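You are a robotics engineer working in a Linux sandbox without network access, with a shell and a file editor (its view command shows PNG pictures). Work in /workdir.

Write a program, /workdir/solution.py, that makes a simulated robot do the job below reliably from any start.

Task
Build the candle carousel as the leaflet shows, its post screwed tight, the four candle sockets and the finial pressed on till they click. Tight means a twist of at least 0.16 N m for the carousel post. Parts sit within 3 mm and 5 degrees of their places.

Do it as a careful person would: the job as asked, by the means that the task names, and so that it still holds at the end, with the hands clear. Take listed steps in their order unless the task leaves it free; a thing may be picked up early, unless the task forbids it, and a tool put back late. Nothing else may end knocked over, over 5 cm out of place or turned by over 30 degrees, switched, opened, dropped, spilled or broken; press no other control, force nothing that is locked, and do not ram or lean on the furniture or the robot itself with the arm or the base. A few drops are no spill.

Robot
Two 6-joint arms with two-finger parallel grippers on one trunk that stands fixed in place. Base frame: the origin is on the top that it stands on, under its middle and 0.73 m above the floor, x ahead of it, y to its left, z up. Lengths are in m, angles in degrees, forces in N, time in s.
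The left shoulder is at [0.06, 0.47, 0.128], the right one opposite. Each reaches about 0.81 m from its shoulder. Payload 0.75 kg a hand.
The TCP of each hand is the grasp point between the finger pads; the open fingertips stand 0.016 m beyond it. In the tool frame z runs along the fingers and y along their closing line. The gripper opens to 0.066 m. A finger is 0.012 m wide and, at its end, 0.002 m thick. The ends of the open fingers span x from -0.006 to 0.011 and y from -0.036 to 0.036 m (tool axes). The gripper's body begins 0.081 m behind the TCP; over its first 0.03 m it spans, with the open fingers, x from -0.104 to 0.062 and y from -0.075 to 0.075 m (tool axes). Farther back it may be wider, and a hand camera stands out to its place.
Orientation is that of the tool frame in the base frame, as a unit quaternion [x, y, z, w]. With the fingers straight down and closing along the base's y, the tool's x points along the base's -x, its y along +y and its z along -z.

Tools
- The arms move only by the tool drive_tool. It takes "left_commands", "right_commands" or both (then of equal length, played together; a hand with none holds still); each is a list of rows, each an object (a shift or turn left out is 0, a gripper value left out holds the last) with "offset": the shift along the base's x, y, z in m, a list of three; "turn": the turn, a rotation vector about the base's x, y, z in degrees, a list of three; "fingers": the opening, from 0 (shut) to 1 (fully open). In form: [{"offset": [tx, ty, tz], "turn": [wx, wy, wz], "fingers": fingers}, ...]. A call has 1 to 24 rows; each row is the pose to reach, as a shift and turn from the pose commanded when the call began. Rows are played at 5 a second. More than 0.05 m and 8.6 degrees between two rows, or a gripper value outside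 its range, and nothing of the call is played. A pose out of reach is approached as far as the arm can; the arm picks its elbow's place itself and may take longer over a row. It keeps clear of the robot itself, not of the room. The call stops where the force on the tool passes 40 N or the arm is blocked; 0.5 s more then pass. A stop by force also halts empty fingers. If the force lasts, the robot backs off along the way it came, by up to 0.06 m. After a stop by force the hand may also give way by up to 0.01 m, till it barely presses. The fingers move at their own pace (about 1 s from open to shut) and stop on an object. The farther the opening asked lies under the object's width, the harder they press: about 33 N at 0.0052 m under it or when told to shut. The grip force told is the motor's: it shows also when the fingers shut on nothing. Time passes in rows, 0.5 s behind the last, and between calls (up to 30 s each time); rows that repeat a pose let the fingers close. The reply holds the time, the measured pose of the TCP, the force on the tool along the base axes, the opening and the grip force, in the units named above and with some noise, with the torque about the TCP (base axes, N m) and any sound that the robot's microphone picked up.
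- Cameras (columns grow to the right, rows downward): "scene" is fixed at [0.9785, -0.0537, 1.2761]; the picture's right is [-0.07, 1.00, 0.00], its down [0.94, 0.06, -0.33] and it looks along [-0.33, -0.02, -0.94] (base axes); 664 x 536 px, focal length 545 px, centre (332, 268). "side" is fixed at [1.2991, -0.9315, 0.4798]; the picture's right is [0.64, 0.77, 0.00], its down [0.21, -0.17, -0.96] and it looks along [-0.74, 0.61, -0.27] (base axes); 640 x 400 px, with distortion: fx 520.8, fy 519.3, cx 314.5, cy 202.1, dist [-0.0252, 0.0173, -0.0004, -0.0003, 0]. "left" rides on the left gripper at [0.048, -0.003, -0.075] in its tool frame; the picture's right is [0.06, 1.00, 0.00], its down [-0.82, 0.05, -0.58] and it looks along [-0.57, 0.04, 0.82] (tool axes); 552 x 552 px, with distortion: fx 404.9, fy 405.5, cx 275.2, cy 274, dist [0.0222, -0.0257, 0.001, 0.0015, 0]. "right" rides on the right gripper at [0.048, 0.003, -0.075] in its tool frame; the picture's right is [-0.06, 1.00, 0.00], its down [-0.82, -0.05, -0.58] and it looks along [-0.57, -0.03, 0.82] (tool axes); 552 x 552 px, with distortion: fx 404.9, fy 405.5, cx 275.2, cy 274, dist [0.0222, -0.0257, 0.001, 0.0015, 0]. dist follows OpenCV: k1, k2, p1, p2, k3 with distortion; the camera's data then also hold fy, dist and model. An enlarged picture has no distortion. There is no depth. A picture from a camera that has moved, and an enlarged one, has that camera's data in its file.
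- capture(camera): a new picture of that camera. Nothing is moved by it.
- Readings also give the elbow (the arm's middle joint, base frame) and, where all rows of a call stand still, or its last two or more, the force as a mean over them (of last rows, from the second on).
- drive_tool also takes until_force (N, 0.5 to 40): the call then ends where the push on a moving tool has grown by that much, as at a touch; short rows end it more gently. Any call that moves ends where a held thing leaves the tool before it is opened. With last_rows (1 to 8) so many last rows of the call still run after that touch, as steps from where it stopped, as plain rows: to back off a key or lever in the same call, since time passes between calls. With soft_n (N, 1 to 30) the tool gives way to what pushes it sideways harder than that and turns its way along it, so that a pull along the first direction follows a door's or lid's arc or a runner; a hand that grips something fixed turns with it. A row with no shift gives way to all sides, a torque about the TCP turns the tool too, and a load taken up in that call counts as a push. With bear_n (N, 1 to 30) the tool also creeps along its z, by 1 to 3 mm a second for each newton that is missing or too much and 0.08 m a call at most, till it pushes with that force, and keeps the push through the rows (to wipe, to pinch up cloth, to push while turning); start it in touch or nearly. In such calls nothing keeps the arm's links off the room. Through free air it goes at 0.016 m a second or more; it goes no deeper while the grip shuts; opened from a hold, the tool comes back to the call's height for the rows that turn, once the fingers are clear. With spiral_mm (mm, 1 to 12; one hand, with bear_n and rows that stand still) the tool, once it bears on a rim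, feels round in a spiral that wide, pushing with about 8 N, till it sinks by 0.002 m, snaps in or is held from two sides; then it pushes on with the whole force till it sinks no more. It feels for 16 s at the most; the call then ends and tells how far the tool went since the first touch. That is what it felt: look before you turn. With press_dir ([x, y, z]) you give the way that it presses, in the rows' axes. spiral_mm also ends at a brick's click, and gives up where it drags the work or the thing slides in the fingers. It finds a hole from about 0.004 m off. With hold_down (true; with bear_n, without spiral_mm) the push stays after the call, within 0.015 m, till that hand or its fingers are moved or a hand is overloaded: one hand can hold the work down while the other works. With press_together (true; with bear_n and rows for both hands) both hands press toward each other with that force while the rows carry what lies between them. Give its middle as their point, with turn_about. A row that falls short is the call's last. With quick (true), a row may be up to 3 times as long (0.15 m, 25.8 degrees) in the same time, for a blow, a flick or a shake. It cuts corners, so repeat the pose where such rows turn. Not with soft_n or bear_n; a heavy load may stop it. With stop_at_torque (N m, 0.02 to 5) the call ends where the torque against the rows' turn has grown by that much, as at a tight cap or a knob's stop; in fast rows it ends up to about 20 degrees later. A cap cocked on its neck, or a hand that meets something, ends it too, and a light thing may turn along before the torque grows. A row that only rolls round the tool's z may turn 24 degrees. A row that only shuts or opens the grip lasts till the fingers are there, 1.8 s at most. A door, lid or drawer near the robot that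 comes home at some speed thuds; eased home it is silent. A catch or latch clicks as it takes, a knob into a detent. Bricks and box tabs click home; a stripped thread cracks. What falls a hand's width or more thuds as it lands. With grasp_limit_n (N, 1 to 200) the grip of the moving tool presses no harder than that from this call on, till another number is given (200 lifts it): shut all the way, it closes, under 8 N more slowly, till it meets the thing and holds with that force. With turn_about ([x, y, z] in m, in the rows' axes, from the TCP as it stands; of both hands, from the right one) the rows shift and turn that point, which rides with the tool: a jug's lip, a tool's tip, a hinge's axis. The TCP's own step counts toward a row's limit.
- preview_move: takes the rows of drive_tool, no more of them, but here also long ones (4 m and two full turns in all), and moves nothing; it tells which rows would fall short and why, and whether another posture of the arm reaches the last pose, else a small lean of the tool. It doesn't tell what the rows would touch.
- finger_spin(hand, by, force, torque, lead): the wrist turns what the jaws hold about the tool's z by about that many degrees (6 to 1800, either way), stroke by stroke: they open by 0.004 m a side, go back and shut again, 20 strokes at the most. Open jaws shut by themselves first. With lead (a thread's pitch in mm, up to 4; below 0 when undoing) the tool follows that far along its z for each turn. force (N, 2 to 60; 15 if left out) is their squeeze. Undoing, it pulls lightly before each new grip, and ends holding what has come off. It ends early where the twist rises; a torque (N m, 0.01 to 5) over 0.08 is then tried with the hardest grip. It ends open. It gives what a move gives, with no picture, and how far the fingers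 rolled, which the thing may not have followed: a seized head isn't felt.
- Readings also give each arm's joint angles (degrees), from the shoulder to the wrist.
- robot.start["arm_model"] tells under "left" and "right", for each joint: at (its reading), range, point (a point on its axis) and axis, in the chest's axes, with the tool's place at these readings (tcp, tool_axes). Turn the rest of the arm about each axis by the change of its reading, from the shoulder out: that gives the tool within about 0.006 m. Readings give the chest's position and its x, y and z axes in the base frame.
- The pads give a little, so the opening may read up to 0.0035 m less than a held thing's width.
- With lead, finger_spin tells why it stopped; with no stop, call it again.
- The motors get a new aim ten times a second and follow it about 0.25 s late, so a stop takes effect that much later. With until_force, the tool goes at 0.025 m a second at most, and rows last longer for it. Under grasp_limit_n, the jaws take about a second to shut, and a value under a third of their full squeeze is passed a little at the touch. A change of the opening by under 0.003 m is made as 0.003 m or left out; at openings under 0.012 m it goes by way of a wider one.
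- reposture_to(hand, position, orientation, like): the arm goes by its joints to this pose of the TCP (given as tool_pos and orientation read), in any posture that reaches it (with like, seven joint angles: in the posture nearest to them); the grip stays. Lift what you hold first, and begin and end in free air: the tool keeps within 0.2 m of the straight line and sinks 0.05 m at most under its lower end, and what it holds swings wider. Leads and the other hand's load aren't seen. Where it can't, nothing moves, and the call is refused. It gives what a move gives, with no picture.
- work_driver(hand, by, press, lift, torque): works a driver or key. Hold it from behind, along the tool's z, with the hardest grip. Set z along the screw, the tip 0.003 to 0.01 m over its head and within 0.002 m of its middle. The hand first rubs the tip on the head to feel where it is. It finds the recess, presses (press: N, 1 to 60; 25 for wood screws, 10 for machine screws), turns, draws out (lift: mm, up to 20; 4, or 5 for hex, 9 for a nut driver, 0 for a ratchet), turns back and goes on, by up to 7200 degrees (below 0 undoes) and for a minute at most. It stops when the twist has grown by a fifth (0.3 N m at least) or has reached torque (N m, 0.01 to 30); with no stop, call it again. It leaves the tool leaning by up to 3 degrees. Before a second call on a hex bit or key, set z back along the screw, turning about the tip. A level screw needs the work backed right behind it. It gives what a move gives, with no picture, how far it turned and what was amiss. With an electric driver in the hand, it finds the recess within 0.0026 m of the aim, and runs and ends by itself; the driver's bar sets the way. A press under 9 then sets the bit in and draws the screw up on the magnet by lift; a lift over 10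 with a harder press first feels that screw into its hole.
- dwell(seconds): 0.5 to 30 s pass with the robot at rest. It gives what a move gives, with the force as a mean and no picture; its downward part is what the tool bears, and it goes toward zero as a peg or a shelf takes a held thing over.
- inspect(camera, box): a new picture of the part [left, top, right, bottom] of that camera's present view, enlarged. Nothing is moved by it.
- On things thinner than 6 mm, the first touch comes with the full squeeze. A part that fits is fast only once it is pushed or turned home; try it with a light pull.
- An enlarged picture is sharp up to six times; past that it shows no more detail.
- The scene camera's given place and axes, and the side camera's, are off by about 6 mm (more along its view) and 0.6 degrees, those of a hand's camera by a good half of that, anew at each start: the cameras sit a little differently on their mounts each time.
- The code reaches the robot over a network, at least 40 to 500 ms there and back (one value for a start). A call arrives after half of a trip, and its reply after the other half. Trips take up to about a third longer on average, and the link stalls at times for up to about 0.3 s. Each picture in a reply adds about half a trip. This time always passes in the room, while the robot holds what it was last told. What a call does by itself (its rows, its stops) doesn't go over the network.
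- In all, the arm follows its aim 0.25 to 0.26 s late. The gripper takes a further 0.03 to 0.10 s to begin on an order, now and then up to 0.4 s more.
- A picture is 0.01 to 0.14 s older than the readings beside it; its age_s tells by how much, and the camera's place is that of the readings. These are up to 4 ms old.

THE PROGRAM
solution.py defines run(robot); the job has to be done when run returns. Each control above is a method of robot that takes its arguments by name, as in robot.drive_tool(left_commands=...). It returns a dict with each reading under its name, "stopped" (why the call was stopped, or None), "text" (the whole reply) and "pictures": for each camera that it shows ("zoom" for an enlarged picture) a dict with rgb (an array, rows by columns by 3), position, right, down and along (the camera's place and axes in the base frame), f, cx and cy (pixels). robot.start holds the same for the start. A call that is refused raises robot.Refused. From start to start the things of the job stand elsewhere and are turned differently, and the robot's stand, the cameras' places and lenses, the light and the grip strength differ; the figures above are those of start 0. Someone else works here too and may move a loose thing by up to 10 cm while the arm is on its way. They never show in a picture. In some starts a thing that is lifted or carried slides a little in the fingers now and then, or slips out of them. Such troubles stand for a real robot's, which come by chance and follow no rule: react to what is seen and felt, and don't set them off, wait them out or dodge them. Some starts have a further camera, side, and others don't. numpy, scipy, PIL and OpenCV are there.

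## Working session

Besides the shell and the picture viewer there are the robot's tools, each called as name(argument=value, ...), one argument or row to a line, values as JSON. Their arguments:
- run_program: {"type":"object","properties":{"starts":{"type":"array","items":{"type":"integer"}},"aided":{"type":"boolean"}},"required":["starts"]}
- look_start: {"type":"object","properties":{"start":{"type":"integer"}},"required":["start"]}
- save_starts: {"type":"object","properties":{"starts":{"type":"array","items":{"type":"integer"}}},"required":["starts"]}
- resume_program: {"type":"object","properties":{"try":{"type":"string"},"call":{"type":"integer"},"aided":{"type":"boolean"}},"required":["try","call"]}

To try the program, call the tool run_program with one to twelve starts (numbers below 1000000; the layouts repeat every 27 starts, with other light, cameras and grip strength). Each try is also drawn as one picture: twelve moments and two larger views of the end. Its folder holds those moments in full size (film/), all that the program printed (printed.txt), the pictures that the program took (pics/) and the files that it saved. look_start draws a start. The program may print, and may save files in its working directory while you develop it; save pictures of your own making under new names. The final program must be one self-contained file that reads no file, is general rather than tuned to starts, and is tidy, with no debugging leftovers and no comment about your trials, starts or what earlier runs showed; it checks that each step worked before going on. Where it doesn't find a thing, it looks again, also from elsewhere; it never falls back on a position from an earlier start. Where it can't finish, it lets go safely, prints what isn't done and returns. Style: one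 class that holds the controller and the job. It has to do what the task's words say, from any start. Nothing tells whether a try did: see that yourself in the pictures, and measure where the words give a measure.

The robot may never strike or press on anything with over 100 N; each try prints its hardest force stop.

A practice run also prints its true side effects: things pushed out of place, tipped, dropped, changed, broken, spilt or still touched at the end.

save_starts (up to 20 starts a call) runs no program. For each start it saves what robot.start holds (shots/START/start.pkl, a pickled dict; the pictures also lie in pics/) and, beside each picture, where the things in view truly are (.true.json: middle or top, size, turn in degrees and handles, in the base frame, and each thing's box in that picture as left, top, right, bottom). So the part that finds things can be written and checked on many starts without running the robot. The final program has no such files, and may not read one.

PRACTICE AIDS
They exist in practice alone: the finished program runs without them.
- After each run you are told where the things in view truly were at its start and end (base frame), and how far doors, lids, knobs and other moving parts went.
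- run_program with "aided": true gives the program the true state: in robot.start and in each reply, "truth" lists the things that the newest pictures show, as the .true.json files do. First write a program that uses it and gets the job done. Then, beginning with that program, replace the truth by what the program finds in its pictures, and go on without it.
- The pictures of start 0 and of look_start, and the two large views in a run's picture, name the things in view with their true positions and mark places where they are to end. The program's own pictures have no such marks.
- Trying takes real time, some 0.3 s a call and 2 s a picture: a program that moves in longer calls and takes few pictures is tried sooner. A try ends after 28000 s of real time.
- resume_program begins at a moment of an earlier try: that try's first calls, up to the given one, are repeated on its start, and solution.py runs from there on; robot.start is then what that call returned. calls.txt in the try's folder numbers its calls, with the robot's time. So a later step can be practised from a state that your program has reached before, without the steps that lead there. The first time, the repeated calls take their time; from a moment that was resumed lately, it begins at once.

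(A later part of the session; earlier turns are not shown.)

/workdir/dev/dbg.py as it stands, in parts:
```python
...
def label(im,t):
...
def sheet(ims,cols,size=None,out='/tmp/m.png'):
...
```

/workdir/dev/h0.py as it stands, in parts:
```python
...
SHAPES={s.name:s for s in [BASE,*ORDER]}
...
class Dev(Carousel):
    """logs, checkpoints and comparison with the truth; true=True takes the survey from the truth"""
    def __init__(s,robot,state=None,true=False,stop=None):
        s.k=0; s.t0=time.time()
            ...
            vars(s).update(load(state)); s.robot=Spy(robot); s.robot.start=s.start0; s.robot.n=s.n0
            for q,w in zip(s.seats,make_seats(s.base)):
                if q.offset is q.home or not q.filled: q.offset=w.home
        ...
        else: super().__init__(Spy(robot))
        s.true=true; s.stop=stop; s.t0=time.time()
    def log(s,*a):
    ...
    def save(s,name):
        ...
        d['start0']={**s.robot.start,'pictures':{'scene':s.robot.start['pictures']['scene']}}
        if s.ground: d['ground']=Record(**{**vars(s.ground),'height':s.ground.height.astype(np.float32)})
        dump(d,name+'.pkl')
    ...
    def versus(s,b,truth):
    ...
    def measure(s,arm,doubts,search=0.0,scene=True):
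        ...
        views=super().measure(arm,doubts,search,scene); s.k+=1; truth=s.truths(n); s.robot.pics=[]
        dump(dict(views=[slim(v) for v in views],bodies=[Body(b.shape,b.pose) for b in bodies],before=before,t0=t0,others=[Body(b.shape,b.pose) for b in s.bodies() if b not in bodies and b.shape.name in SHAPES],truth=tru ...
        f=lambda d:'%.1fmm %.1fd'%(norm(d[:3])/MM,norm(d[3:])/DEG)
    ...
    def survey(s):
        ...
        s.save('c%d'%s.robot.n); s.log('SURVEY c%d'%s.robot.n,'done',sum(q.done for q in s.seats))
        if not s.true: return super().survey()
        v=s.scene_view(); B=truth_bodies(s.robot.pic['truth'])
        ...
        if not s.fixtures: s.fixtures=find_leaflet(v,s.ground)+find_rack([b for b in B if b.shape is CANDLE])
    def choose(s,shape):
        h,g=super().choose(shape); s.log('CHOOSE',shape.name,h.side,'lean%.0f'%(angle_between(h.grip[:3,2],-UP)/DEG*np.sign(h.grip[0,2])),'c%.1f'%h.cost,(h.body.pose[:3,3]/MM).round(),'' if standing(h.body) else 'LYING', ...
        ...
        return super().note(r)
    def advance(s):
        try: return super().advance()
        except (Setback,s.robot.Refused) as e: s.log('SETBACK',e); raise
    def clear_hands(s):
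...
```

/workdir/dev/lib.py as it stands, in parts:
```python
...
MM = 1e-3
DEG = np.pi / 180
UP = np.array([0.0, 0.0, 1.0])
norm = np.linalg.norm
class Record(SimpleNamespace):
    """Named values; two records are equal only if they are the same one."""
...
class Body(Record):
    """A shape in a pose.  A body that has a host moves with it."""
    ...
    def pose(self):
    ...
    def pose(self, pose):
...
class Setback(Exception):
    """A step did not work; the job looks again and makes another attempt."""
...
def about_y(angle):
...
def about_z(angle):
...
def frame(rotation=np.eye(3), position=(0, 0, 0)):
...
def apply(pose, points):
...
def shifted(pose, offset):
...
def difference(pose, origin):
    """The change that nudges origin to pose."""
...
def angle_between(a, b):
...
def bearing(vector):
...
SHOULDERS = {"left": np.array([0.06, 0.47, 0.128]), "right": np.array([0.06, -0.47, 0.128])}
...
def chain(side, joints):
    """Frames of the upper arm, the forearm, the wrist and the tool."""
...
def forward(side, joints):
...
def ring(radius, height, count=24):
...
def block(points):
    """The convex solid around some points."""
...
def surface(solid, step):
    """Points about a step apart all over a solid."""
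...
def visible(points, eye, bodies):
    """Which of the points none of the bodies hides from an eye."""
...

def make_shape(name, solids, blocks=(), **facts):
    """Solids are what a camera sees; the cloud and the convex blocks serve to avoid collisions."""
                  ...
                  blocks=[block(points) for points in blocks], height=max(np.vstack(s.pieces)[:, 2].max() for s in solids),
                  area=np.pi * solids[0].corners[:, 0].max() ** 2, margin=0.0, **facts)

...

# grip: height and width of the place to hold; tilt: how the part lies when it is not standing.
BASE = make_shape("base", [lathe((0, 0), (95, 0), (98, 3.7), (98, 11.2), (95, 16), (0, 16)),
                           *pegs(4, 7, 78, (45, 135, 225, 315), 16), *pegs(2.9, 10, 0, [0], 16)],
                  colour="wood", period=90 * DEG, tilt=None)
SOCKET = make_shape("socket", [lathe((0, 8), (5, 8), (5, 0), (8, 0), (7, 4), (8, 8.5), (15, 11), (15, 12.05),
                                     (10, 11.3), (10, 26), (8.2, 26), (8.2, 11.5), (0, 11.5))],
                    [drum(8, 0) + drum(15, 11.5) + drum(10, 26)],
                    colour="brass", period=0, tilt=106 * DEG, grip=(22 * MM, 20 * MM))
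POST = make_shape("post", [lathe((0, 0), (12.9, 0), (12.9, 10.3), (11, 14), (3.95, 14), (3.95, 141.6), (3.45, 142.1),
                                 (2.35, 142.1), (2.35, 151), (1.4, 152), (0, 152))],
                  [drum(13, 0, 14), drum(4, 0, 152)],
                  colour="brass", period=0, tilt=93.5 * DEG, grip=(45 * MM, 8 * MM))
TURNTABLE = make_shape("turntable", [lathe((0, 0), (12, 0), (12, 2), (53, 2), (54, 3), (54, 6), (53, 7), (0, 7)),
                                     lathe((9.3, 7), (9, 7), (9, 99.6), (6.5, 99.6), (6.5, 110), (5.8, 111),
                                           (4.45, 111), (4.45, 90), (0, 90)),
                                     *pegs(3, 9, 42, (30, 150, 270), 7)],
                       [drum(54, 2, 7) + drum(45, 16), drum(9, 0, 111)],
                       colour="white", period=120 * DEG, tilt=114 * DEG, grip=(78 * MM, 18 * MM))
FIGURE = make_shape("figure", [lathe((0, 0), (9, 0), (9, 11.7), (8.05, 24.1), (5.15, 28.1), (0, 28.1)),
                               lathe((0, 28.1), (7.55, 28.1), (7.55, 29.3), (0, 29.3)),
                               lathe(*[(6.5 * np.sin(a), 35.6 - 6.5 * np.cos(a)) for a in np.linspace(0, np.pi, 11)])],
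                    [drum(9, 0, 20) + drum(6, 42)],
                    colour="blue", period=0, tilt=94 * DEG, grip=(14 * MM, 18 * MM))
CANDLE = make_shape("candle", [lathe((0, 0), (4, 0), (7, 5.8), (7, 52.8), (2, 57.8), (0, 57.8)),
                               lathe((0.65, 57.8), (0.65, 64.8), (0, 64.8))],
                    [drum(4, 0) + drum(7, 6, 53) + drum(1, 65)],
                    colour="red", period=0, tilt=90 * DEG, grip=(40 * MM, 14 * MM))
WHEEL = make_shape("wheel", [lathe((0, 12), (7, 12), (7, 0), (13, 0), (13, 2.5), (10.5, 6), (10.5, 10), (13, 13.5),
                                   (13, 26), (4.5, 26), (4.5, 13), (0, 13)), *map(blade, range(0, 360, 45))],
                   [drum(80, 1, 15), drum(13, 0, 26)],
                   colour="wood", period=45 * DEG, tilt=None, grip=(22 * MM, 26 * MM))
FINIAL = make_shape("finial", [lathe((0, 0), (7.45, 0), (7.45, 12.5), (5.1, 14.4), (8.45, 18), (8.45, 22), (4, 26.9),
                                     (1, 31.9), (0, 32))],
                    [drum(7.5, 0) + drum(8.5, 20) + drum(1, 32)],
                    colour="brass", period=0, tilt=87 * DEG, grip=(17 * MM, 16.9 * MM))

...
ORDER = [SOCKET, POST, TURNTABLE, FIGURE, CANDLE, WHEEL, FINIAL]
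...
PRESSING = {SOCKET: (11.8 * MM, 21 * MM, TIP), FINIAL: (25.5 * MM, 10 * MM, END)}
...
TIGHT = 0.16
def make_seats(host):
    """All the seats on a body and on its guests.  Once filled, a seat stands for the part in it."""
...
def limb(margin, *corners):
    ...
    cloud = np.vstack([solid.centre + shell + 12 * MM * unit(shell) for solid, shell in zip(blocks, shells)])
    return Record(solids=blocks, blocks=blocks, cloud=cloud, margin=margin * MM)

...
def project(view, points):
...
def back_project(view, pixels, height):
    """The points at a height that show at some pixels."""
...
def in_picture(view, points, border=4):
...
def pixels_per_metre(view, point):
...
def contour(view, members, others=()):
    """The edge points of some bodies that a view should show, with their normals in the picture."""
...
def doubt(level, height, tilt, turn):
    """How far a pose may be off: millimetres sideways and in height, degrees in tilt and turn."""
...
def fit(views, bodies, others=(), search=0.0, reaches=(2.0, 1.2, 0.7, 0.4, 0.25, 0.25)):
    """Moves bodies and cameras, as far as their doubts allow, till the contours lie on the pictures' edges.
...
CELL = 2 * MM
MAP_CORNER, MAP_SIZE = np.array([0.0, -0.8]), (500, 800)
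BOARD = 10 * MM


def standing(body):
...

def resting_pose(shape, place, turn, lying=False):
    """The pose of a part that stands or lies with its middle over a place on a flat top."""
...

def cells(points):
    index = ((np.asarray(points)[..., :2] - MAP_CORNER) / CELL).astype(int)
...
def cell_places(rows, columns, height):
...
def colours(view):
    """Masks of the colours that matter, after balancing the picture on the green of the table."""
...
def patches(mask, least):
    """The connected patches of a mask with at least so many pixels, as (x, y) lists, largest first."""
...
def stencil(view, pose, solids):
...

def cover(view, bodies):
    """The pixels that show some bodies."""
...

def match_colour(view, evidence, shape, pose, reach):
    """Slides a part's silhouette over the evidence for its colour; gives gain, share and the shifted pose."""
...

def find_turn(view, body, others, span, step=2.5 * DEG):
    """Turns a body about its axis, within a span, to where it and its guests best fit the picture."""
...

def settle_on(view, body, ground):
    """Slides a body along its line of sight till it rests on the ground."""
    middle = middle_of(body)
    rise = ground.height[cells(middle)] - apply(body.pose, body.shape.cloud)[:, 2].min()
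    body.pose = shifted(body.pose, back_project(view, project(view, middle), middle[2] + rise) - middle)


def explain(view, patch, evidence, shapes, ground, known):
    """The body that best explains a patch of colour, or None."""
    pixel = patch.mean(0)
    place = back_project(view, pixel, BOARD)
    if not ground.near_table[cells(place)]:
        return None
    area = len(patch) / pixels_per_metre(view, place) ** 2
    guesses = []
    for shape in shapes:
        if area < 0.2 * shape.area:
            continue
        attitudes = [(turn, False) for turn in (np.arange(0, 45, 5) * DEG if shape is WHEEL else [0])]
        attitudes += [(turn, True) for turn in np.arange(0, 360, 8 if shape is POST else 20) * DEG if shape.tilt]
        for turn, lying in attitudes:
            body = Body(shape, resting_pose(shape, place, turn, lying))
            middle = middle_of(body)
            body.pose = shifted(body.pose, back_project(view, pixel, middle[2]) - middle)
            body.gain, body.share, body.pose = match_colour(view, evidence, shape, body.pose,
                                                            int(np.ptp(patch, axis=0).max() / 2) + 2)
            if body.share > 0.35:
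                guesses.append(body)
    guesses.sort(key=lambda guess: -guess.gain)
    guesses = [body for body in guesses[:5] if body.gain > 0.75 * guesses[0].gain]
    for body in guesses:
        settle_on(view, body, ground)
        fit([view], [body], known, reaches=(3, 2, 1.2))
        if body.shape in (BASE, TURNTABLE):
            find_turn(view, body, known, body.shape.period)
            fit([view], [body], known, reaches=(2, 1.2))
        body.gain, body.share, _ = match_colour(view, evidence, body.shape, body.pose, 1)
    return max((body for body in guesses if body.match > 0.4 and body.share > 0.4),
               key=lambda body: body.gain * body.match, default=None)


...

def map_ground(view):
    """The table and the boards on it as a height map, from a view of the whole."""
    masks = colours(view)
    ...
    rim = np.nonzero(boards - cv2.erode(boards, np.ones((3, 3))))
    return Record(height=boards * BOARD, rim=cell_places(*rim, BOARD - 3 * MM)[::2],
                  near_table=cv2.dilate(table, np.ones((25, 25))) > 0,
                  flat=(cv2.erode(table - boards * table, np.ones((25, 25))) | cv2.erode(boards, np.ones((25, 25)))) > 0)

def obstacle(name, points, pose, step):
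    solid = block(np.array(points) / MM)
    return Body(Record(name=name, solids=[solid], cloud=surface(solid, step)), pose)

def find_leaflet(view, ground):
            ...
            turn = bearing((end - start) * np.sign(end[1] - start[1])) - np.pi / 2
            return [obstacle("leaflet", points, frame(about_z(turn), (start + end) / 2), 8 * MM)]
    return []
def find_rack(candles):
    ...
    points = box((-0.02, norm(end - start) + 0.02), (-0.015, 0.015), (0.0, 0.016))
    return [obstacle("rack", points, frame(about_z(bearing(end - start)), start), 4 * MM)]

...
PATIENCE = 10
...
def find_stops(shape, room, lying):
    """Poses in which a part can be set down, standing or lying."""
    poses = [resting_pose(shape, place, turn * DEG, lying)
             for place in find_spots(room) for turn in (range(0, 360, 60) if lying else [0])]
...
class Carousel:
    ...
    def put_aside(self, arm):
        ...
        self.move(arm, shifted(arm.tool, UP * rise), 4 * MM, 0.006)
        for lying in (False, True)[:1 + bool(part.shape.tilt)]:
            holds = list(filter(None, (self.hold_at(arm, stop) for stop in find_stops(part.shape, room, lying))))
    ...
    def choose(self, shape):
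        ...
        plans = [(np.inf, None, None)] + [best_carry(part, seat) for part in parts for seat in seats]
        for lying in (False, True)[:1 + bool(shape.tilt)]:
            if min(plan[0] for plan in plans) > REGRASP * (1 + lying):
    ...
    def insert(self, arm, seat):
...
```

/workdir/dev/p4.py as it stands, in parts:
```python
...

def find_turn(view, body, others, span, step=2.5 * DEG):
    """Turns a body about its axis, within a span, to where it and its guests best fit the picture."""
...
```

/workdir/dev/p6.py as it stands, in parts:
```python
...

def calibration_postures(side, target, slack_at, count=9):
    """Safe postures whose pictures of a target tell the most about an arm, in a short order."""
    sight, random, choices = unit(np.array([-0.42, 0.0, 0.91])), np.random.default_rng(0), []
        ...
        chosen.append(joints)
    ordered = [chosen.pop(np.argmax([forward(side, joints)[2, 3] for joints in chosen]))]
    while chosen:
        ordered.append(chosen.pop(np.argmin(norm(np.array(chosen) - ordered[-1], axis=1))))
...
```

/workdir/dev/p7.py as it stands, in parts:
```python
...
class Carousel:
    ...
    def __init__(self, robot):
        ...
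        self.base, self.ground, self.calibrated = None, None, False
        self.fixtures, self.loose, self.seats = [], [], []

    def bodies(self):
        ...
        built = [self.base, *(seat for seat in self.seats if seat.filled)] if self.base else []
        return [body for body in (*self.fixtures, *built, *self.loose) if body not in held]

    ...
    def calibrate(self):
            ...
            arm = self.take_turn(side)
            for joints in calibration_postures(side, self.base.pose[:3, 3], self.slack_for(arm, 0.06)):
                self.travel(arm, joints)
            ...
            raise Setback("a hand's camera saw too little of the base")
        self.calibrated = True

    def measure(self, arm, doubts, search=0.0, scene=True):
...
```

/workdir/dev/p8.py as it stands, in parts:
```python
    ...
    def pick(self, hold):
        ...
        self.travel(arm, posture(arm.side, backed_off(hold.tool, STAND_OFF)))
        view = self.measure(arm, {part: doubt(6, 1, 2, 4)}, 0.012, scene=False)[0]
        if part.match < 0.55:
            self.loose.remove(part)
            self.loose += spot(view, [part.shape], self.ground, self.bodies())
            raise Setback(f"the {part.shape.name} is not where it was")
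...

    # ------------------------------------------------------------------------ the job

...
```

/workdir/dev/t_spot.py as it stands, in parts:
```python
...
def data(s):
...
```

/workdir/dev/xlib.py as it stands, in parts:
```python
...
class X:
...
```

View /tmp/m.png

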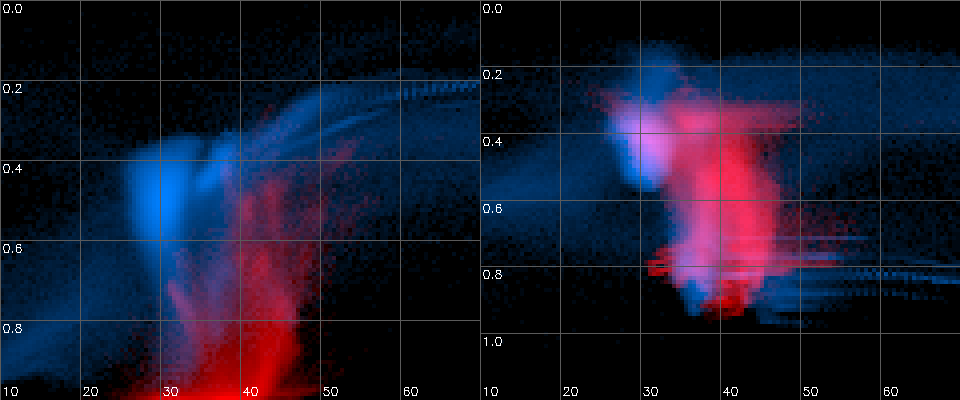

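```bash
cd /workdir/dev; python - <<'E'
s=open('p2.py').read()
s=s.replace("# grip: height and width of the place to hold; tilt: how the part lies when it is not standing.",
"# period: the turn after which a part looks the same; tilts: the ways it can rest, upright first and lying second;\n# grip: height and width of the place to hold; deck: things may rest on its first solid.")
s=s.replace("period=90 * DEG, tilt=None)","period=90 * DEG, tilts=(0,), deck=True)").replace("tilt=106 * DEG","tilts=(0, 106, 58, 180)").replace("tilt=93.5 * DEG","tilts=(0, 93.5)")
s=s.replace("tilt=114 * DEG, grip=(78 * MM, 18 * MM)","tilts=(0, 114), grip=(78 * MM, 18 * MM), deck=True").replace("tilt=94 * DEG","tilts=(0, 94)").replace("tilt=90 * DEG","tilts=(0, 90)").replace("tilt=None","tilts=(0,)").replace("tilt=87 * DEG","tilts=(0, 87)")
s=s.replace("def make_shape(name, solids, blocks=(), **facts):","def make_shape(name, solids, blocks=(), deck=False, **facts):").replace("margin=0.0, **facts)","margin=0.0, deck=deck, **facts)")
open('p2.py','w').write(s)

s=open('p4.py').read()
a=s.index("def resting_pose"); b=s.index("def cells")
s=s[:a]+'''def resting_pose(shape, place, turn, tilt):
    """The pose of a part that rests with its middle over a place on a flat top; turn and tilt are in degrees."""
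    rotation = about_z(turn * DEG) @ about_y(tilt * DEG)
    return frame(rotation, place - np.r_[rotation[:2, 2] * shape.height / 2, (shape.cloud @ rotation[2]).min()])


def middle_of(body):
    return apply(body.pose, UP * body.shape.height / 2)


'''+s[b:]
a=s.index("    pale = "); b=s.index('            "red":')
s=s[:a]+'''    brass = (hue + 25 * depth > 55) & (hue < 58) & (depth > 0.5) & (light > 0.27)
    pale = (light > 0.62) & ~table & ~brass
    return {"table": table, "brass": brass,
            "board": (hue > 20) & (hue < 36) & (depth > 0.33) & (light > 0.15) & (light < 0.6) & ~brass,
            "wood": pale & (hue > 28) & (hue < 95) & (depth > 0.14) & (depth < 0.56),
            "white": pale & (depth < 0.14),
'''+s[b:]
a=s.index("def cover("); b=s.index("def match_colour")
s=s[:a]+'''def cover(view, bodies, colour):
    """The pixels that show some bodies, but for decks on which a thing of a colour would stand out."""
    covered = np.zeros(view.image.shape[:2], np.uint8)
    for body in bodies:
        solids = body.shape.solids[body.shape.deck and body.shape.colour != colour:]
        if solids and in_picture(view, apply(body.pose, body.shape.cloud[::7]), 0).any():
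            mask, corner = stencil(view, body.pose, solids)
            covered |= cv2.warpAffine(mask, np.c_[np.eye(2), corner], covered.shape[::-1], flags=cv2.INTER_NEAREST)
    return cv2.dilate(covered, np.ones((5, 5))) > 0


def absent(view, bodies, others):
    """Those of the bodies that should be in sight but whose colour does not show."""
    masks, gone = colours(view), []
    for body in bodies:
        points = apply(body.pose, body.shape.cloud)
        seen = in_picture(view, points) & visible(points, view.pose[:3, 3], {*others, *view.hands} - {body})
        x, y = project(view, points[seen]).round().astype(int).T
        if seen.mean() > 0.3 and masks[body.shape.colour][y, x].mean() < 0.15:
            gone.append(body)
    return gone


'''+s[b:]
a=s.index("def match_colour"); b=s.index("def find_turn")
s=s[:a]+'''def match_colour(view, evidence, body, reach):
    """Slides a body by up to reach pixels to where its silhouette gains the most evidence; tells it its gain and share."""
    mask, corner = stencil(view, body.pose, body.shape.solids[:None if body.shape is WHEEL else 1])
    rim = cv2.dilate(mask, np.ones((5, 5))) - mask
    if body.shape in (FIGURE, TURNTABLE):
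        trimmings, offset = stencil(view, body.pose, body.shape.solids[1:])
        mask &= ~cv2.warpAffine(trimmings, np.c_[np.eye(2), offset - corner], mask.shape[::-1], flags=cv2.INTER_NEAREST)
    window = cv2.warpAffine(evidence, np.c_[np.eye(2), reach - corner], tuple(np.add(mask.shape[::-1], 2 * reach)),
                            flags=cv2.INTER_NEAREST)
    _, body.gain, _, place = cv2.minMaxLoc(cv2.matchTemplate(window, (mask - 0.5 * rim).astype(np.float32), cv2.TM_CCORR))
    body.share, middle = body.gain / (mask.sum() + 0.5 * rim.sum()), middle_of(body)
    body.pose = shifted(body.pose, back_project(view, project(view, middle) + place - reach, middle[2]) - middle)


'''+s[b:]
a=s.index("def settle_on"); b=s.index("def map_ground")
s=s[:a]+'''def settle_on(view, body, ground):
    """Slides a body along its line of sight till it rests on the ground or on a deck."""
    middle = middle_of(body)
    rise = ground.tops[cells(middle)] - apply(body.pose, body.shape.cloud)[:, 2].min()
    body.pose = shifted(body.pose, back_project(view, project(view, middle), middle[2] + rise) - middle)


def explain(view, patch, evidence, shapes, ground, known):
    """The body that best explains a patch of colour, or None."""
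    pixel = patch.mean(0)
    place = back_project(view, pixel, BOARD)
    area = len(patch) / pixels_per_metre(view, place) ** 2
    guesses = []
    for shape in (shape for shape in shapes if area > 0.2 * shape.area):
        for tilt in shape.tilts:
            for turn in range(0, 360, 6 if shape is POST else 15) if tilt % 180 else range(0, 45 if shape is WHEEL else 1, 4):
                body = Body(shape, resting_pose(shape, place, turn, tilt), attitude=(shape.name, tilt, turn // 90))
                middle = middle_of(body)
                body.pose = shifted(body.pose, back_project(view, pixel, middle[2]) - middle)
                match_colour(view, evidence, body, int(np.ptp(patch, axis=0).max() / 2) + 2)
                guesses.append(body)
    guesses = sorted((body for body in guesses if body.share > 0.25), key=lambda body: body.gain)
    guesses = {body.attitude: body for body in guesses if body.gain > 0.7 * guesses[-1].gain}.values()
    for body in guesses:
        settle_on(view, body, ground)
        fit([view], [body], known, reaches=(3, 2, 1.2))
        if body.shape.deck and standing(body):
            find_turn(view, body, known, body.shape.period)
        fit([view], [body], known, reaches=(1.2, 0.7, 0.5))
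        match_colour(view, evidence, body, 0)
    return max((body for body in guesses if body.match > 0.4 and body.share > 0.3),
               key=lambda body: body.gain * body.match, default=None)


def strays(view, mask, least, ground):
    """The patches of a mask over the table that are larger than some square metres."""
    closed = cv2.morphologyEx(mask.astype(np.uint8), cv2.MORPH_CLOSE, np.ones((3, 3)))
    return [patch for patch in patches(closed, least * (view.lens[0, 0] / norm(view.pose[:3, 3] - ground.middle)) ** 2 / 2)
            if ground.near_table[cells(back_project(view, patch.mean(0), BOARD))]]


def spot(view, shapes, ground, known):
    """The bodies of some shapes that a view shows in full, apart from the known ones."""
    masks, found = colours(view), []
    inner = np.array(view.image.shape[1::-1]) - 2
    for colour in COLOURS:
        wanted = [shape for shape in shapes if shape.colour == colour]
        if not wanted:
            continue
        evidence = np.where(masks[colour], 1, np.where(masks["table"] | masks["board"], -1, -0.3)).astype(np.float32)
        evidence[cover(view, [*known, *found, *view.hands], colour)] = 0
        queue = strays(view, evidence > 0, 0.2 * min(shape.area for shape in wanted), ground)
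        while queue:
            patch = queue.pop(0)
            patch = patch[evidence[patch[:, 1], patch[:, 0]] > 0]
            if len(patch) and patch.min() > 1 and (patch.max(0) < inner).all():
                if body := explain(view, patch, evidence, wanted, ground, [*known, *found]):
                    found.append(body)
                    evidence[cover(view, [body], colour)] = 0
                    queue.append(patch)
    return found


'''+s[b:]
s=s.replace("BOARD = 10 * MM\n",'BOARD = 10 * MM\nCOLOURS = ("wood", "white", "red", "blue", "brass")\n')
s=s.replace("def map_ground(view):\n    \"\"\"The table and the boards on it as a height map, from a view of the whole.\"\"\"","def map_ground(view, decks):\n    \"\"\"The table and the boards on it as a height map, from a view of the whole; its tops also hold some decks.\"\"\"")
s=s.replace('''    return Record(height=boards * BOARD, rim=cell_places(*rim, BOARD - 3 * MM)[::2],
''','''    tops = boards * BOARD
    for deck in decks:
        radius, level = deck.shape.solids[0].corners.max(0)
        cv2.circle(tops, np.array(cells(deck.pose[:3, 3]))[::-1], int(radius / CELL), deck.pose[2, 3] + level, -1)
    return Record(height=boards * BOARD, tops=tops, rim=cell_places(*rim, BOARD - 3 * MM)[::2],
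                  middle=cell_places(*np.argwhere(table).mean(0), 0.0),
''')
s=s.replace('''def obstacle(name, points, pose, step):
    solid = block(np.array(points) / MM)
    return Body(Record(name=name, solids=[solid], cloud=surface(solid, step)), pose)''','''def obstacle(points, pose, step, **facts):
    solid = block(np.array(points) / MM)
    return Body(Record(solids=[solid], cloud=surface(solid, step), **facts), pose)''')
s=s.replace('obstacle("leaflet", points, frame(about_z(turn), (start + end) / 2), 8 * MM)','obstacle(points, frame(about_z(turn), (start + end) / 2), 8 * MM, deck=False)')
s=s.replace('obstacle("rack", points, frame(about_z(bearing(end - start)), start), 4 * MM)','obstacle(points, frame(about_z(bearing(end - start)), start), 4 * MM, deck=True, colour="wood")')
open('p4.py','w').write(s)
s=open('p2.py').read()
s=s.replace("cloud=cloud, margin=margin * MM)","cloud=cloud, margin=margin * MM, deck=False)")
open('p2.py','w').write(s)
s=open('p6.py').read()
s=s.replace("resting_pose(shape, place, turn * DEG, lying)","resting_pose(shape, place, turn, shape.tilts[lying])")
open('p6.py','w').write(s)
s=open('p8.py').read()
s=s.replace("(False, True)[:1 + bool(part.shape.tilt)]","(False, True)[:len(part.shape.tilts)]").replace("(False, True)[:1 + bool(shape.tilt)]","(False, True)[:len(shape.tilts)]")
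open('p8.py','w').write(s)
E
./mk; cat > t_sp2.py <<'E'
from t_spot import *
import lib
ims=[]
for s in [int(a) for a in sys.argv[1:]] or S27+S10:
    V,B=data(s); v=V[0]; t=time.time(); g=map_ground(v,[]); fx=find_leaflet(v,g); found=[]
    for w in V[1:4]: found+=spot(w,[BASE,WHEEL,TURNTABLE],g,fx+found)
    Z=V[4:] or V[1:]
    for w in Z: found+=spot(w,[CANDLE],g,fx+found)
    fx+=find_rack([b for b in found if b.shape is CANDLE])
    for w in Z: found+=spot(w,[FIGURE,SOCKET,POST,FINIAL],g,fx+found)
    out=''; used=[]
    for b in B:
        c=min((f for f in found if f.shape is b.shape),key=lambda f:norm(middle_of(f)-middle_of(b)),default=None)
        e=norm(middle_of(c)-middle_of(b))*1000 if c else 999; a=abs(angle_between(c.pose[:3,2],UP)-angle_between(b.pose[:3,2],UP))/DEG if c else 999
        if e<15: used.append(c)
        if e>3 or a>6 or c.match<.6 or c.share<.5: out+=' | %s %.0fmm %.0fd m%.2f s%.2f'%(b.shape.name[:4],e,a,c.match if c else 0,c.share if c else 0)
    for f in found:
        if f not in used: out+=' | FALSE %s m%.2f s%.2f %s'%(f.shape.name,f.match,f.share,(middle_of(f)/MM).round())
    print(s,len(found),'%.0fs'%(time.time()-t),out,'ABSENT',[b.shape.name for b in absent(v,used,fx+found)])
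    for f in found:
        if not standing(f) or f not in used:
            w=best_view(V,f)
            if w is None: continue
            A,c=crop(w,f,130); im=c(w.image.astype(np.uint8))
            for p in contour(w,[f],found).pixels: cv2.circle(im,tuple(np.round((p*A[0,0]+A[:,2])*16).astype(int)),8,(0,255,255),-1,cv2.LINE_AA,4)
            ims.append(label(im,'%d %s %.2f'%(s,f.shape.name[:3],f.match)))
sheet(ims,9)
E
python t_sp2.py
```

```text
2 16 5s  ABSENT []
5 16 4s  | cand 4mm 0d m0.53 s0.60 | cand 4mm 0d m0.54 s0.51 | cand 4mm 0d m0.53 s0.51 ABSENT ['figure']
7 16 4s  | cand 1mm 0d m0.78 s0.49 | cand 1mm 0d m0.80 s0.45 | cand 4mm 0d m0.56 s0.49 | cand 4mm 0d m0.46 s0.50 ABSENT []
9 16 5s  | cand 2mm 0d m0.50 s0.52 | cand 4mm 0d m0.47 s0.44 | cand 3mm 0d m0.49 s0.44 | cand 3mm 0d m0.67 s0.45 ABSENT []
12 16 5s  | cand 1mm 0d m0.82 s0.49 | cand 1mm 0d m0.83 s0.49 | cand 1mm 0d m0.85 s0.47 ABSENT []
13 16 6s  | cand 1mm 0d m0.86 s0.38 | cand 1mm 0d m0.82 s0.41 ABSENT []
0 16 4s  | cand 3mm 0d m0.76 s0.50 | fini 1mm 0d m0.57 s0.83 ABSENT []
1 16 3s  | cand 3mm 0d m0.79 s0.51 | cand 4mm 0d m0.77 s0.49 | fini 1mm 0d m0.51 s0.75 ABSENT []
3 15 3s  | cand 4mm 0d m0.56 s0.55 | cand 2mm 0d m0.81 s0.41 | cand 43mm 0d m0.81 s0.41 | cand 2mm 0d m0.92 s0.47 | sock 1mm 180d m0.81 s0.92 | fini 2mm 3d m0.47 s0.81 ABSENT ['figure', 'figure']
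4 15 3s  | cand 4mm 0d m0.45 s0.58 | cand 4mm 0d m0.55 s0.52 | cand 4mm 0d m0.45 s0.53 | cand 4mm 0d m0.53 s0.54 | whee 999mm 999d m0.00 s0.00 ABSENT ['figure']
8 16 3s  | cand 5mm 0d m0.52 s0.60 | cand 3mm 0d m0.56 s0.48 | cand 3mm 0d m0.64 s0.48 | cand 4mm 0d m0.69 s0.52 | sock 0mm 180d m0.84 s0.92 ABSENT ['figure', 'figure']
11 16 3s  | cand 2mm 0d m0.88 s0.47 | cand 1mm 0d m0.83 s0.48 | sock 1mm 180d m0.81 s0.95 | sock 0mm 180d m0.87 s0.91 | fini 1mm 0d m0.60 s0.73 ABSENT ['figure', 'figure', 'figure']
15 16 3s  | cand 8mm 0d m0.51 s0.52 ABSENT []
16 16 3s  | cand 5mm 0d m0.42 s0.62 | cand 5mm 0d m0.44 s0.47 | cand 3mm 0d m0.58 s0.41 | cand 6mm 0d m0.43 s0.52 | fini 1mm 0d m0.58 s0.86 ABSENT ['figure', 'figure']
```

View /tmp/m.png

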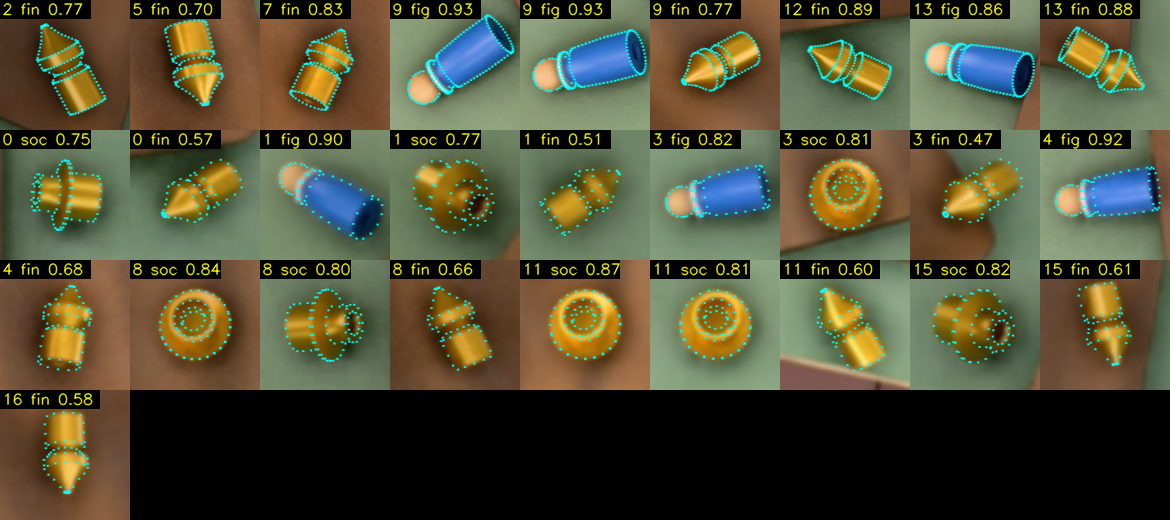

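```bash
cd /workdir/dev; cat > /tmp/a.py <<'E'
import sys; sys.path.insert(0,'/workdir/dev')
from t_spot import *
C={'table':(0,110,0),'board':(90,60,40),'wood':(230,200,150),'white':(255,255,255),'brass':(255,200,0),'red':(255,0,0),'blue':(0,80,255)}
ims=[]
for s,k in ((4,3),(4,0),(2,0)):
    V,B=data(s); v=V[k]; M=colours(v); im=np.zeros(v.image.shape,np.uint8)
    for n,c in C.items(): im[M[n]]=c
    ims+=[v.image.astype(np.uint8),im]
sheet(ims[::2]+ims[1::2],3,500)
E
python /tmp/a.py
```

```text
(no output)
```

View /tmp/m.png

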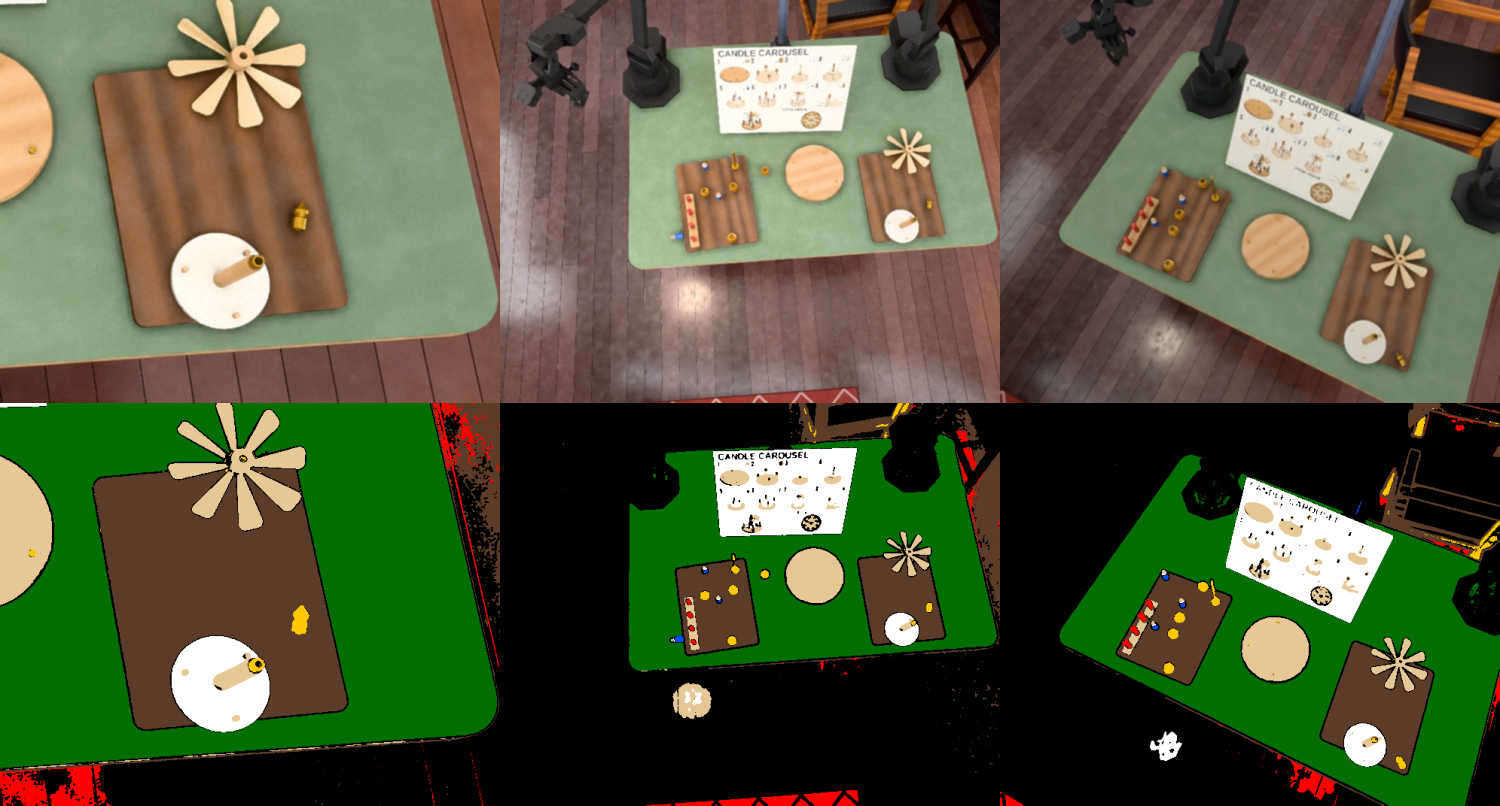

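```bash
cd /workdir/dev; python - <<'E'
s=open('p4.py').read()
s=s.replace("masks[body.shape.colour][y, x].mean() < 0.15","masks[body.shape.colour][y, x].mean() < 0.05")
a=s.index("    return max((body for body in guesses if body.match > 0.4"); b=s.index("def strays")
s=s[:a].replace("attitude=(shape.name, tilt, turn // 90))","tilt=tilt, quarter=turn // 90)").replace("{body.attitude: body for","{(body.shape, body.tilt, body.quarter): body for")+'''    return max((body for body in guesses if body.match > 0.35 and body.share > 0.3), default=None,
               key=lambda body: body.gain * body.match * (1 if body.tilt in body.shape.tilts[:2] else 0.85))


'''+s[b:]
a=s.index("def spot("); b=s.index("def map_ground")
s=s[:a]+'''def spot(views, shapes, ground, known):
    """The bodies of some shapes that some views show in full, apart from the known ones."""
    found = []
    for colour, (view, masks) in itertools.product(COLOURS, [(view, colours(view)) for view in views]):
        wanted = [shape for shape in shapes if shape.colour == colour]
        if not wanted:
            continue
        evidence = np.where(masks[colour], 1, np.where(masks["table"] | masks["board"], -1, -0.3)).astype(np.float32)
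        evidence[cover(view, [*known, *found, *view.hands], colour)] = 0
        queue = strays(view, evidence > 0, 0.1 * min(shape.area for shape in wanted), ground)
        while queue:
            patch = queue.pop(0)
            patch = patch[evidence[patch[:, 1], patch[:, 0]] > 0]
            if len(patch) and patch.min() > 1 and (patch.max(0) < np.array(evidence.shape[::-1]) - 2).all():
                if body := explain(view, patch, evidence, wanted, ground, [*known, *found]):
                    found.append(body)
                    evidence[cover(view, [body], colour)] = 0
                    queue.append(patch)
    return found


'''+s[b:]
s=s.replace(" ** 2 / 2)\n            if ground"," ** 2)\n            if ground")
s=s.replace("def find_turn(view, body, others, span, step=2.5 * DEG):","def find_turn(view, body, others, span, step=1.5 * DEG):")
open('p4.py','w').write(s)

s=open('p7.py').read()
s=s.replace("        self.fixtures, self.loose, self.seats = [], [], []\n","        self.leaflet, self.rack, self.loose, self.seats, self.unseen = [], [], [], [], []\n        self.twist = 0.0\n")
s=s.replace("(*self.fixtures, *built, *self.loose)","(*self.leaflet, *self.rack, *built, *self.loose)")
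s=s.replace("calibration_postures(side, self.base.pose[:3, 3], self.slack_for(arm, 0.06))","lookouts(side, self.base.pose[:3, 3], self.slack_for(arm, 0.06), 9)")
s=s.replace("        self.calibrated = True\n","        self.calibrated, self.loose = True, []\n")
open('p7.py','w').write(s)
s=open('p6.py').read()
s=s.replace("def calibration_postures(side, target, slack_at, count=9):\n    \"\"\"Safe postures whose pictures of a target tell the most about an arm, in a short order.\"\"\"","def lookouts(side, target, slack_at, count):\n    \"\"\"Safe postures for pictures of a target, as unlike each other as can be, in a short order.\"\"\"")
s=s.replace("    ordered = [chosen.pop(np.argmax([forward(side, joints)[2, 3] for joints in chosen]))]\n","    chosen.sort(key=lambda joints: forward(side, joints)[2, 3])\n    ordered = [chosen.pop()] if chosen else []\n")
open('p6.py','w').write(s)

s=open('p8.py').read()
s=s.replace("{part: doubt(6, 1, 2, 4)}","{part: doubt(6, 4, 4, 4)}").replace("spot(view, [part.shape],","spot([view], [part.shape],")
a=s.index("    # ------------------------------------------------------------------------ the job")
open('p8.py','w').write(s[:a])
open('p9.py','w').write('''    # ------------------------------------------------------------------------ keeping track

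    def track_base(self, whole):
        """Finds the base again, and the turn of what spins on it; gives an enlarged view of them."""
        base, others = self.base, self.bodies()
        before = frame(about_z(bearing(base.pose[:3, 0])), base.pose[:3, 3] * [1, 1, 0])
        for search in (0.01, 0.15):
            base.pose, base.doubt = before, doubt(50, 0.01, 0.01, 0.5)
            fit([whole], [base], others, search, reaches=(4, 3))
            view = self.scene_view(apply(base.pose, np.vstack([BASE.cloud * 1.12, WHEEL.cloud + UP * 0.13])))
            fit([view], [base], others, 0.005)
            find_turn(view, base, others, 2 * np.pi if search > 0.01 else BASE.period)
            base.doubt = doubt(2, 0.01, 0.01, 3)
            fit([view], [base], others)
            if base.match > 0.5:
                break
        else:
            base.pose = before
            raise Setback("the base is not in sight")
        for seat in reversed(self.seats):
            if seat.filled and seat.shape.period:
                find_turn(view, seat, others, seat.shape.period)
        return view

    def searches(self, whole, shapes):
        """Ever more thorough sets of views in which to look for some shapes."""
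        masks, views = colours(whole), []
        for colour in (colour for colour in COLOURS if any(shape.colour == colour for shape in shapes)):
            for patch in strays(whole, masks[colour] & ~cover(whole, self.bodies(), colour), 20 * MM ** 2, self.ground):
                corners = back_project(whole, cv2.convexHull(patch)[:, 0], 0.0)
                points = np.vstack([corners + offset for offset in ring(0.015, 0.0, 6)])
                if not any(in_picture(view, points).all() for view in views):
                    views.append(self.scene_view(points))
        yield views
        places = cell_places(*(110 * np.array(np.nonzero(self.ground.near_table[::110, ::110]))), 0.0)
        yield [self.scene_view(place + ring(0.15, 0.0)) for place in places if place[0] > 0.1]
        for side, aside in itertools.product(SHOULDERS if self.calibrated else [], (0.0, 0.7)):
            arm = self.take_turn(side)
            for joints in lookouts(side, self.base.pose[:3, 3] + SHOULDERS[side] * [0, aside, 0], self.slack_for(arm, 0.06), 3):
                self.travel(arm, joints)
                yield [self.hand_view(arm)]

    def shortage(self, shape, unseen=()):
        """How many more loose parts of a shape there should be than are known."""
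        empty = sum(seat.shape is shape and (not seat.filled or seat in unseen) for seat in self.seats)
        return empty - sum(part.shape is shape for part in self.loose)

    def survey(self):
        """Checks all that is known against new pictures, and looks for whatever is missing."""
        whole = self.scene_view()
        if self.base is None:
            self.ground = map_ground(whole, [])
            self.leaflet = find_leaflet(whole, self.ground)
            found = (spot(views, [BASE], self.ground, self.bodies()) for views in self.searches(whole, [BASE]))
            self.base = next(itertools.chain.from_iterable(found), None)
            if self.base is None:
                raise Setback("the base is not in sight")
            self.seats = make_seats(self.base)
        close = self.track_base(whole)
        seated = [seat for seat in self.seats if seat.filled]
        self.ground = map_ground(whole, [body for body in (self.base, *seated) if body.shape.deck])
        self.leaflet = find_leaflet(whole, self.ground) or self.leaflet
        self.unseen = absent(close, seated, self.bodies())
        for part in absent(whole, self.loose, self.bodies()):
            self.loose.remove(part)
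        missing = [shape for shape in ORDER if self.shortage(shape, self.unseen) > 0]
        for views in self.searches(whole, missing) if missing else []:
            found = spot(views, missing, self.ground, self.bodies())
            for part in sorted(found, key=lambda part: -part.match * part.share):
                if self.shortage(part.shape, self.unseen) > 0:
                    self.loose.append(part)
            missing = [shape for shape in missing if self.shortage(shape, self.unseen) > 0]
            if not missing:
                break
        for seat in self.unseen:
            if self.shortage(seat.shape) < 0:
                self.vacate(seat)
        if not seated:
            self.rack = find_rack([part for part in self.loose if part.shape is CANDLE])

    # ------------------------------------------------------------------------ the job

    def advance(self, seat):
        """Takes the work on a seat one stage further."""
        if not seat.filled:
            hold, seat = self.choose(seat.shape)
            arm = self.pick(hold)
            if seat.host is None:
                return self.set_down(arm, seat)
            self.insert(arm, seat)
        if seat.shape in PRESSING:
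            self.press(seat)
        elif seat.shape is POST:
            self.tighten(seat) if seat.fast else self.screw(seat)

    def build(self):
        """Works through the leaflet till all is done or patience runs out, and leaves the hands clear."""
        most, attempts = 0, 0
        while attempts < PATIENCE + 3:
            attempts += 1
            try:
                self.clear_hands()
                if attempts > PATIENCE:
                    break
                self.survey()
                waiting = [seat for seat in self.seats if not seat.done]
                if not self.calibrated:
                    self.calibrate()
                elif waiting:
                    self.advance(min(waiting, key=lambda seat: (ORDER.index(seat.shape), not seat.filled)))
                else:
                    self.clear_hands()
                    break
            except (Setback, self.robot.Refused) as setback:
                print("Setback:", setback)
            if (done := sum(seat.done for seat in self.seats)) > most:
                most, attempts = done, 0
        self.report()

    def report(self):
        """Prints what is not done."""
        faults = [f"a {seat.shape.name} is not {'fastened' if seat.filled else 'in place'}" for seat in self.seats if not seat.done]
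        faults += [f"a {seat.shape.name} is no longer seen in its place" for seat in self.unseen if seat.done]
        if not self.seats:
            faults.append("the base was not found")
        elif self.twist < TIGHT:
            faults.append(f"the post was twisted with only {self.twist:.2f} N m")
        print("Not done: " + "; ".join(faults) if faults else "The carousel is built.")
''')
h=open('h0.py').read()
h=h.replace("    def advance(s):\n        try: return super().advance()","    def advance(s,q):\n        try: return super().advance(q)")
a=h.index("        if not s.true: return super().survey()"); b=h.index("    def choose(s,shape)")
h=h[:a]+'''        old=list(s.loose); n=len(s.robot.pics); b0=s.base and s.base.pose
        try: super().survey()
        except Setback as e: s.log('SETBACK in survey',e); raise
        T=s.robot.pics[n].get('truth',[]); d=difference(s.base.pose,b0) if b0 is not None else np.zeros(6)
        s.log('  base %.1fmm %.1fd m%.2f'%(norm(d[:3])/MM,norm(d[3:])/DEG,s.base.match),s.versus(s.base,T),'pics',len(s.robot.pics)-n,'lost',[b.shape.name[:4] for b in old if b not in s.loose],'unseen',[b.shape.name[:4] for b in s.unseen],'short',[k.name[:4] for k in ORDER if s.shortage(k)>0],*['+%s m%.2f%s'%(b.shape.name[:4],b.match,s.versus(b,T)) for b in s.loose if b not in old and s.calibrated])
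        s.robot.pics=[]
'''+h[b:]
h=h.replace("def __init__(s,robot,state=None,true=False,stop=None):","def __init__(s,robot,state=None,stop=None):").replace("s.true=true; ","").replace("; true=True takes the survey from the truth","")
h=h.replace("Record(**{**vars(s.ground),'height':s.ground.height.astype(np.float32)})","Record(**{**vars(s.ground),'height':s.ground.height.astype(np.float32),'tops':s.ground.tops.astype(np.float32)})")
h=h.replace("if b not in bodies and b.shape.name in SHAPES]","if b not in bodies and b.shape in SHAPES.values()]")
h=h.replace("            for q,w in zip(s.seats","            if 'fixtures' in vars(s): s.leaflet,s.rack,s.unseen,s.loose,s.twist=s.fixtures[:1],[],[],[],.2; s.leaflet[0].shape.deck=False; [vars(b.shape).update(deck=False) for a in s.arms.values() for b in a.limbs]; s.ground.tops=s.ground.height; del s.fixtures\n            for q,w in zip(s.seats")
open('h0.py','w').write(h)
E
sed -i 's/spot(w,/spot([w],/' t_sp2.py; python - <<'E'
s=open('/workdir/dev/t_sp2.py').read()
s=s.replace("    for w in Z: found+=spot([w],[FIGURE,","    found=[b for b in found if b.shape is not CANDLE]\n    for w in Z: found+=spot([w],[CANDLE,FIGURE,").replace("c.share<.5:","c.share<.4:")
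open('/workdir/dev/t_sp2.py','w').write(s)
E
./mk; python t_sp2.py
```

```text
2 16 8s  ABSENT []
5 16 7s  | cand 3mm 0d m0.40 s0.59 | cand 2mm 0d m0.57 s0.50 | cand 7mm 0d m0.43 s0.54 ABSENT []
7 16 7s  | cand 4mm 0d m0.43 s0.49 | cand 4mm 0d m0.36 s0.50 ABSENT []
9 14 7s  | cand 48mm 0d m0.38 s0.46 | cand 4mm 0d m0.38 s0.46 | cand 41mm 0d m0.38 s0.46 | cand 3mm 0d m0.54 s0.48 ABSENT []
12 16 8s  ABSENT []
13 16 9s  | cand 1mm 0d m0.93 s0.38 | cand 1mm 0d m0.88 s0.40 ABSENT []
0 16 5s  | cand 4mm 0d m0.54 s0.56 | cand 7mm 0d m0.49 s0.56 | fini 1mm 0d m0.57 s0.83 ABSENT []
1 16 5s  | fini 1mm 0d m0.51 s0.75 ABSENT []
3 15 4s  | cand 4mm 0d m0.57 s0.56 | cand 5mm 0d m0.51 s0.49 | cand 40mm 0d m0.51 s0.49 | fini 2mm 3d m0.47 s0.81 ABSENT []
4 15 4s  | cand 4mm 0d m0.40 s0.58 | cand 4mm 0d m0.56 s0.53 | cand 4mm 0d m0.48 s0.54 | cand 7mm 0d m0.45 s0.47 | whee 999mm 999d m0.00 s0.00 ABSENT []
8 15 5s  | cand 5mm 0d m0.51 s0.59 | cand 6mm 0d m0.39 s0.42 | cand 41mm 0d m0.39 s0.42 | cand 7mm 0d m0.38 s0.54 ABSENT []
11 18 5s  | fini 1mm 0d m0.60 s0.73 | FALSE candle m0.40 s0.59 [734. 109.   7.] | FALSE candle m0.54 s0.38 [734.  59.   7.] ABSENT []
15 18 5s  | cand 8mm 0d m0.50 s0.51 | FALSE candle m0.37 s0.59 [734. 283.   7.] | FALSE candle m0.36 s0.44 [734. 222.   7.] ABSENT []
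16 16 5s  | cand 6mm 0d m0.51 s0.61 | cand 5mm 0d m0.51 s0.51 | cand 5mm 0d m0.54 s0.48 | cand 7mm 0d m0.44 s0.52 | fini 1mm 0d m0.58 s0.86 ABSENT []
```

```bash
cd /workdir/dev; cat > /tmp/a.py <<'E'
import sys; sys.path.insert(0,'/workdir/dev')
from t_spot import *
ims=[]
for s in (5,7,9):
    V,B=data(s); v=V[0]; g=map_ground(v,[]); C=[b for b in B if b.shape is CANDLE]; rack=find_rack(C)
    found=spot(V[4:],[CANDLE],g,rack)
    for b in C[:2]:
        w=best_view(V,b); A,c=crop(w,b,260,20); M=colours(w)
        f=min(found,key=lambda f:norm(f.pose[:3,3]-b.pose[:3,3]))
        t=Body(CANDLE,b.pose); fit([w],[t],rack); print(s,f.match,t.match,difference(t.pose,b.pose)/E6)
        for x in (f,t):
            im=c(w.image.astype(np.uint8))
            for p in contour(w,[x],rack).pixels: cv2.circle(im,tuple(np.round((p*A[0,0]+A[:,2])*16).astype(int)),8,(0,255,255),-1,cv2.LINE_AA,4)
            ims.append(im)
        ims.append(c(np.dstack([M['red']*255]*3).astype(np.uint8)))
sheet(ims,6)
E
python /tmp/a.py
```

```text
5 0.39957503620895946 0.8096578673925579 [-0.42  0.15 -0.   -0.05 -0.04  0.  ]
5 0.5701585167051159 0.8232609911016223 [-0.42  0.55 -0.01 -0.04 -0.05 -0.  ]
7 0.8839184696055978 0.885159967358702 [-0.71  0.16 -0.   -0.03 -0.02  0.  ]
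7 0.9014939031792915 0.8970867179407599 [-0.77  0.13 -0.   -0.05 -0.01 -0.  ]
9 0.37129083389663353 0.9249780631903239 [-0.23 -0.57 -0.   -0.06 -0.1  -0.  ]
9 0.37129083389663353 0.9105709021519399 [-0.38 -0.56 -0.   -0.06 -0.07  0.  ]
```

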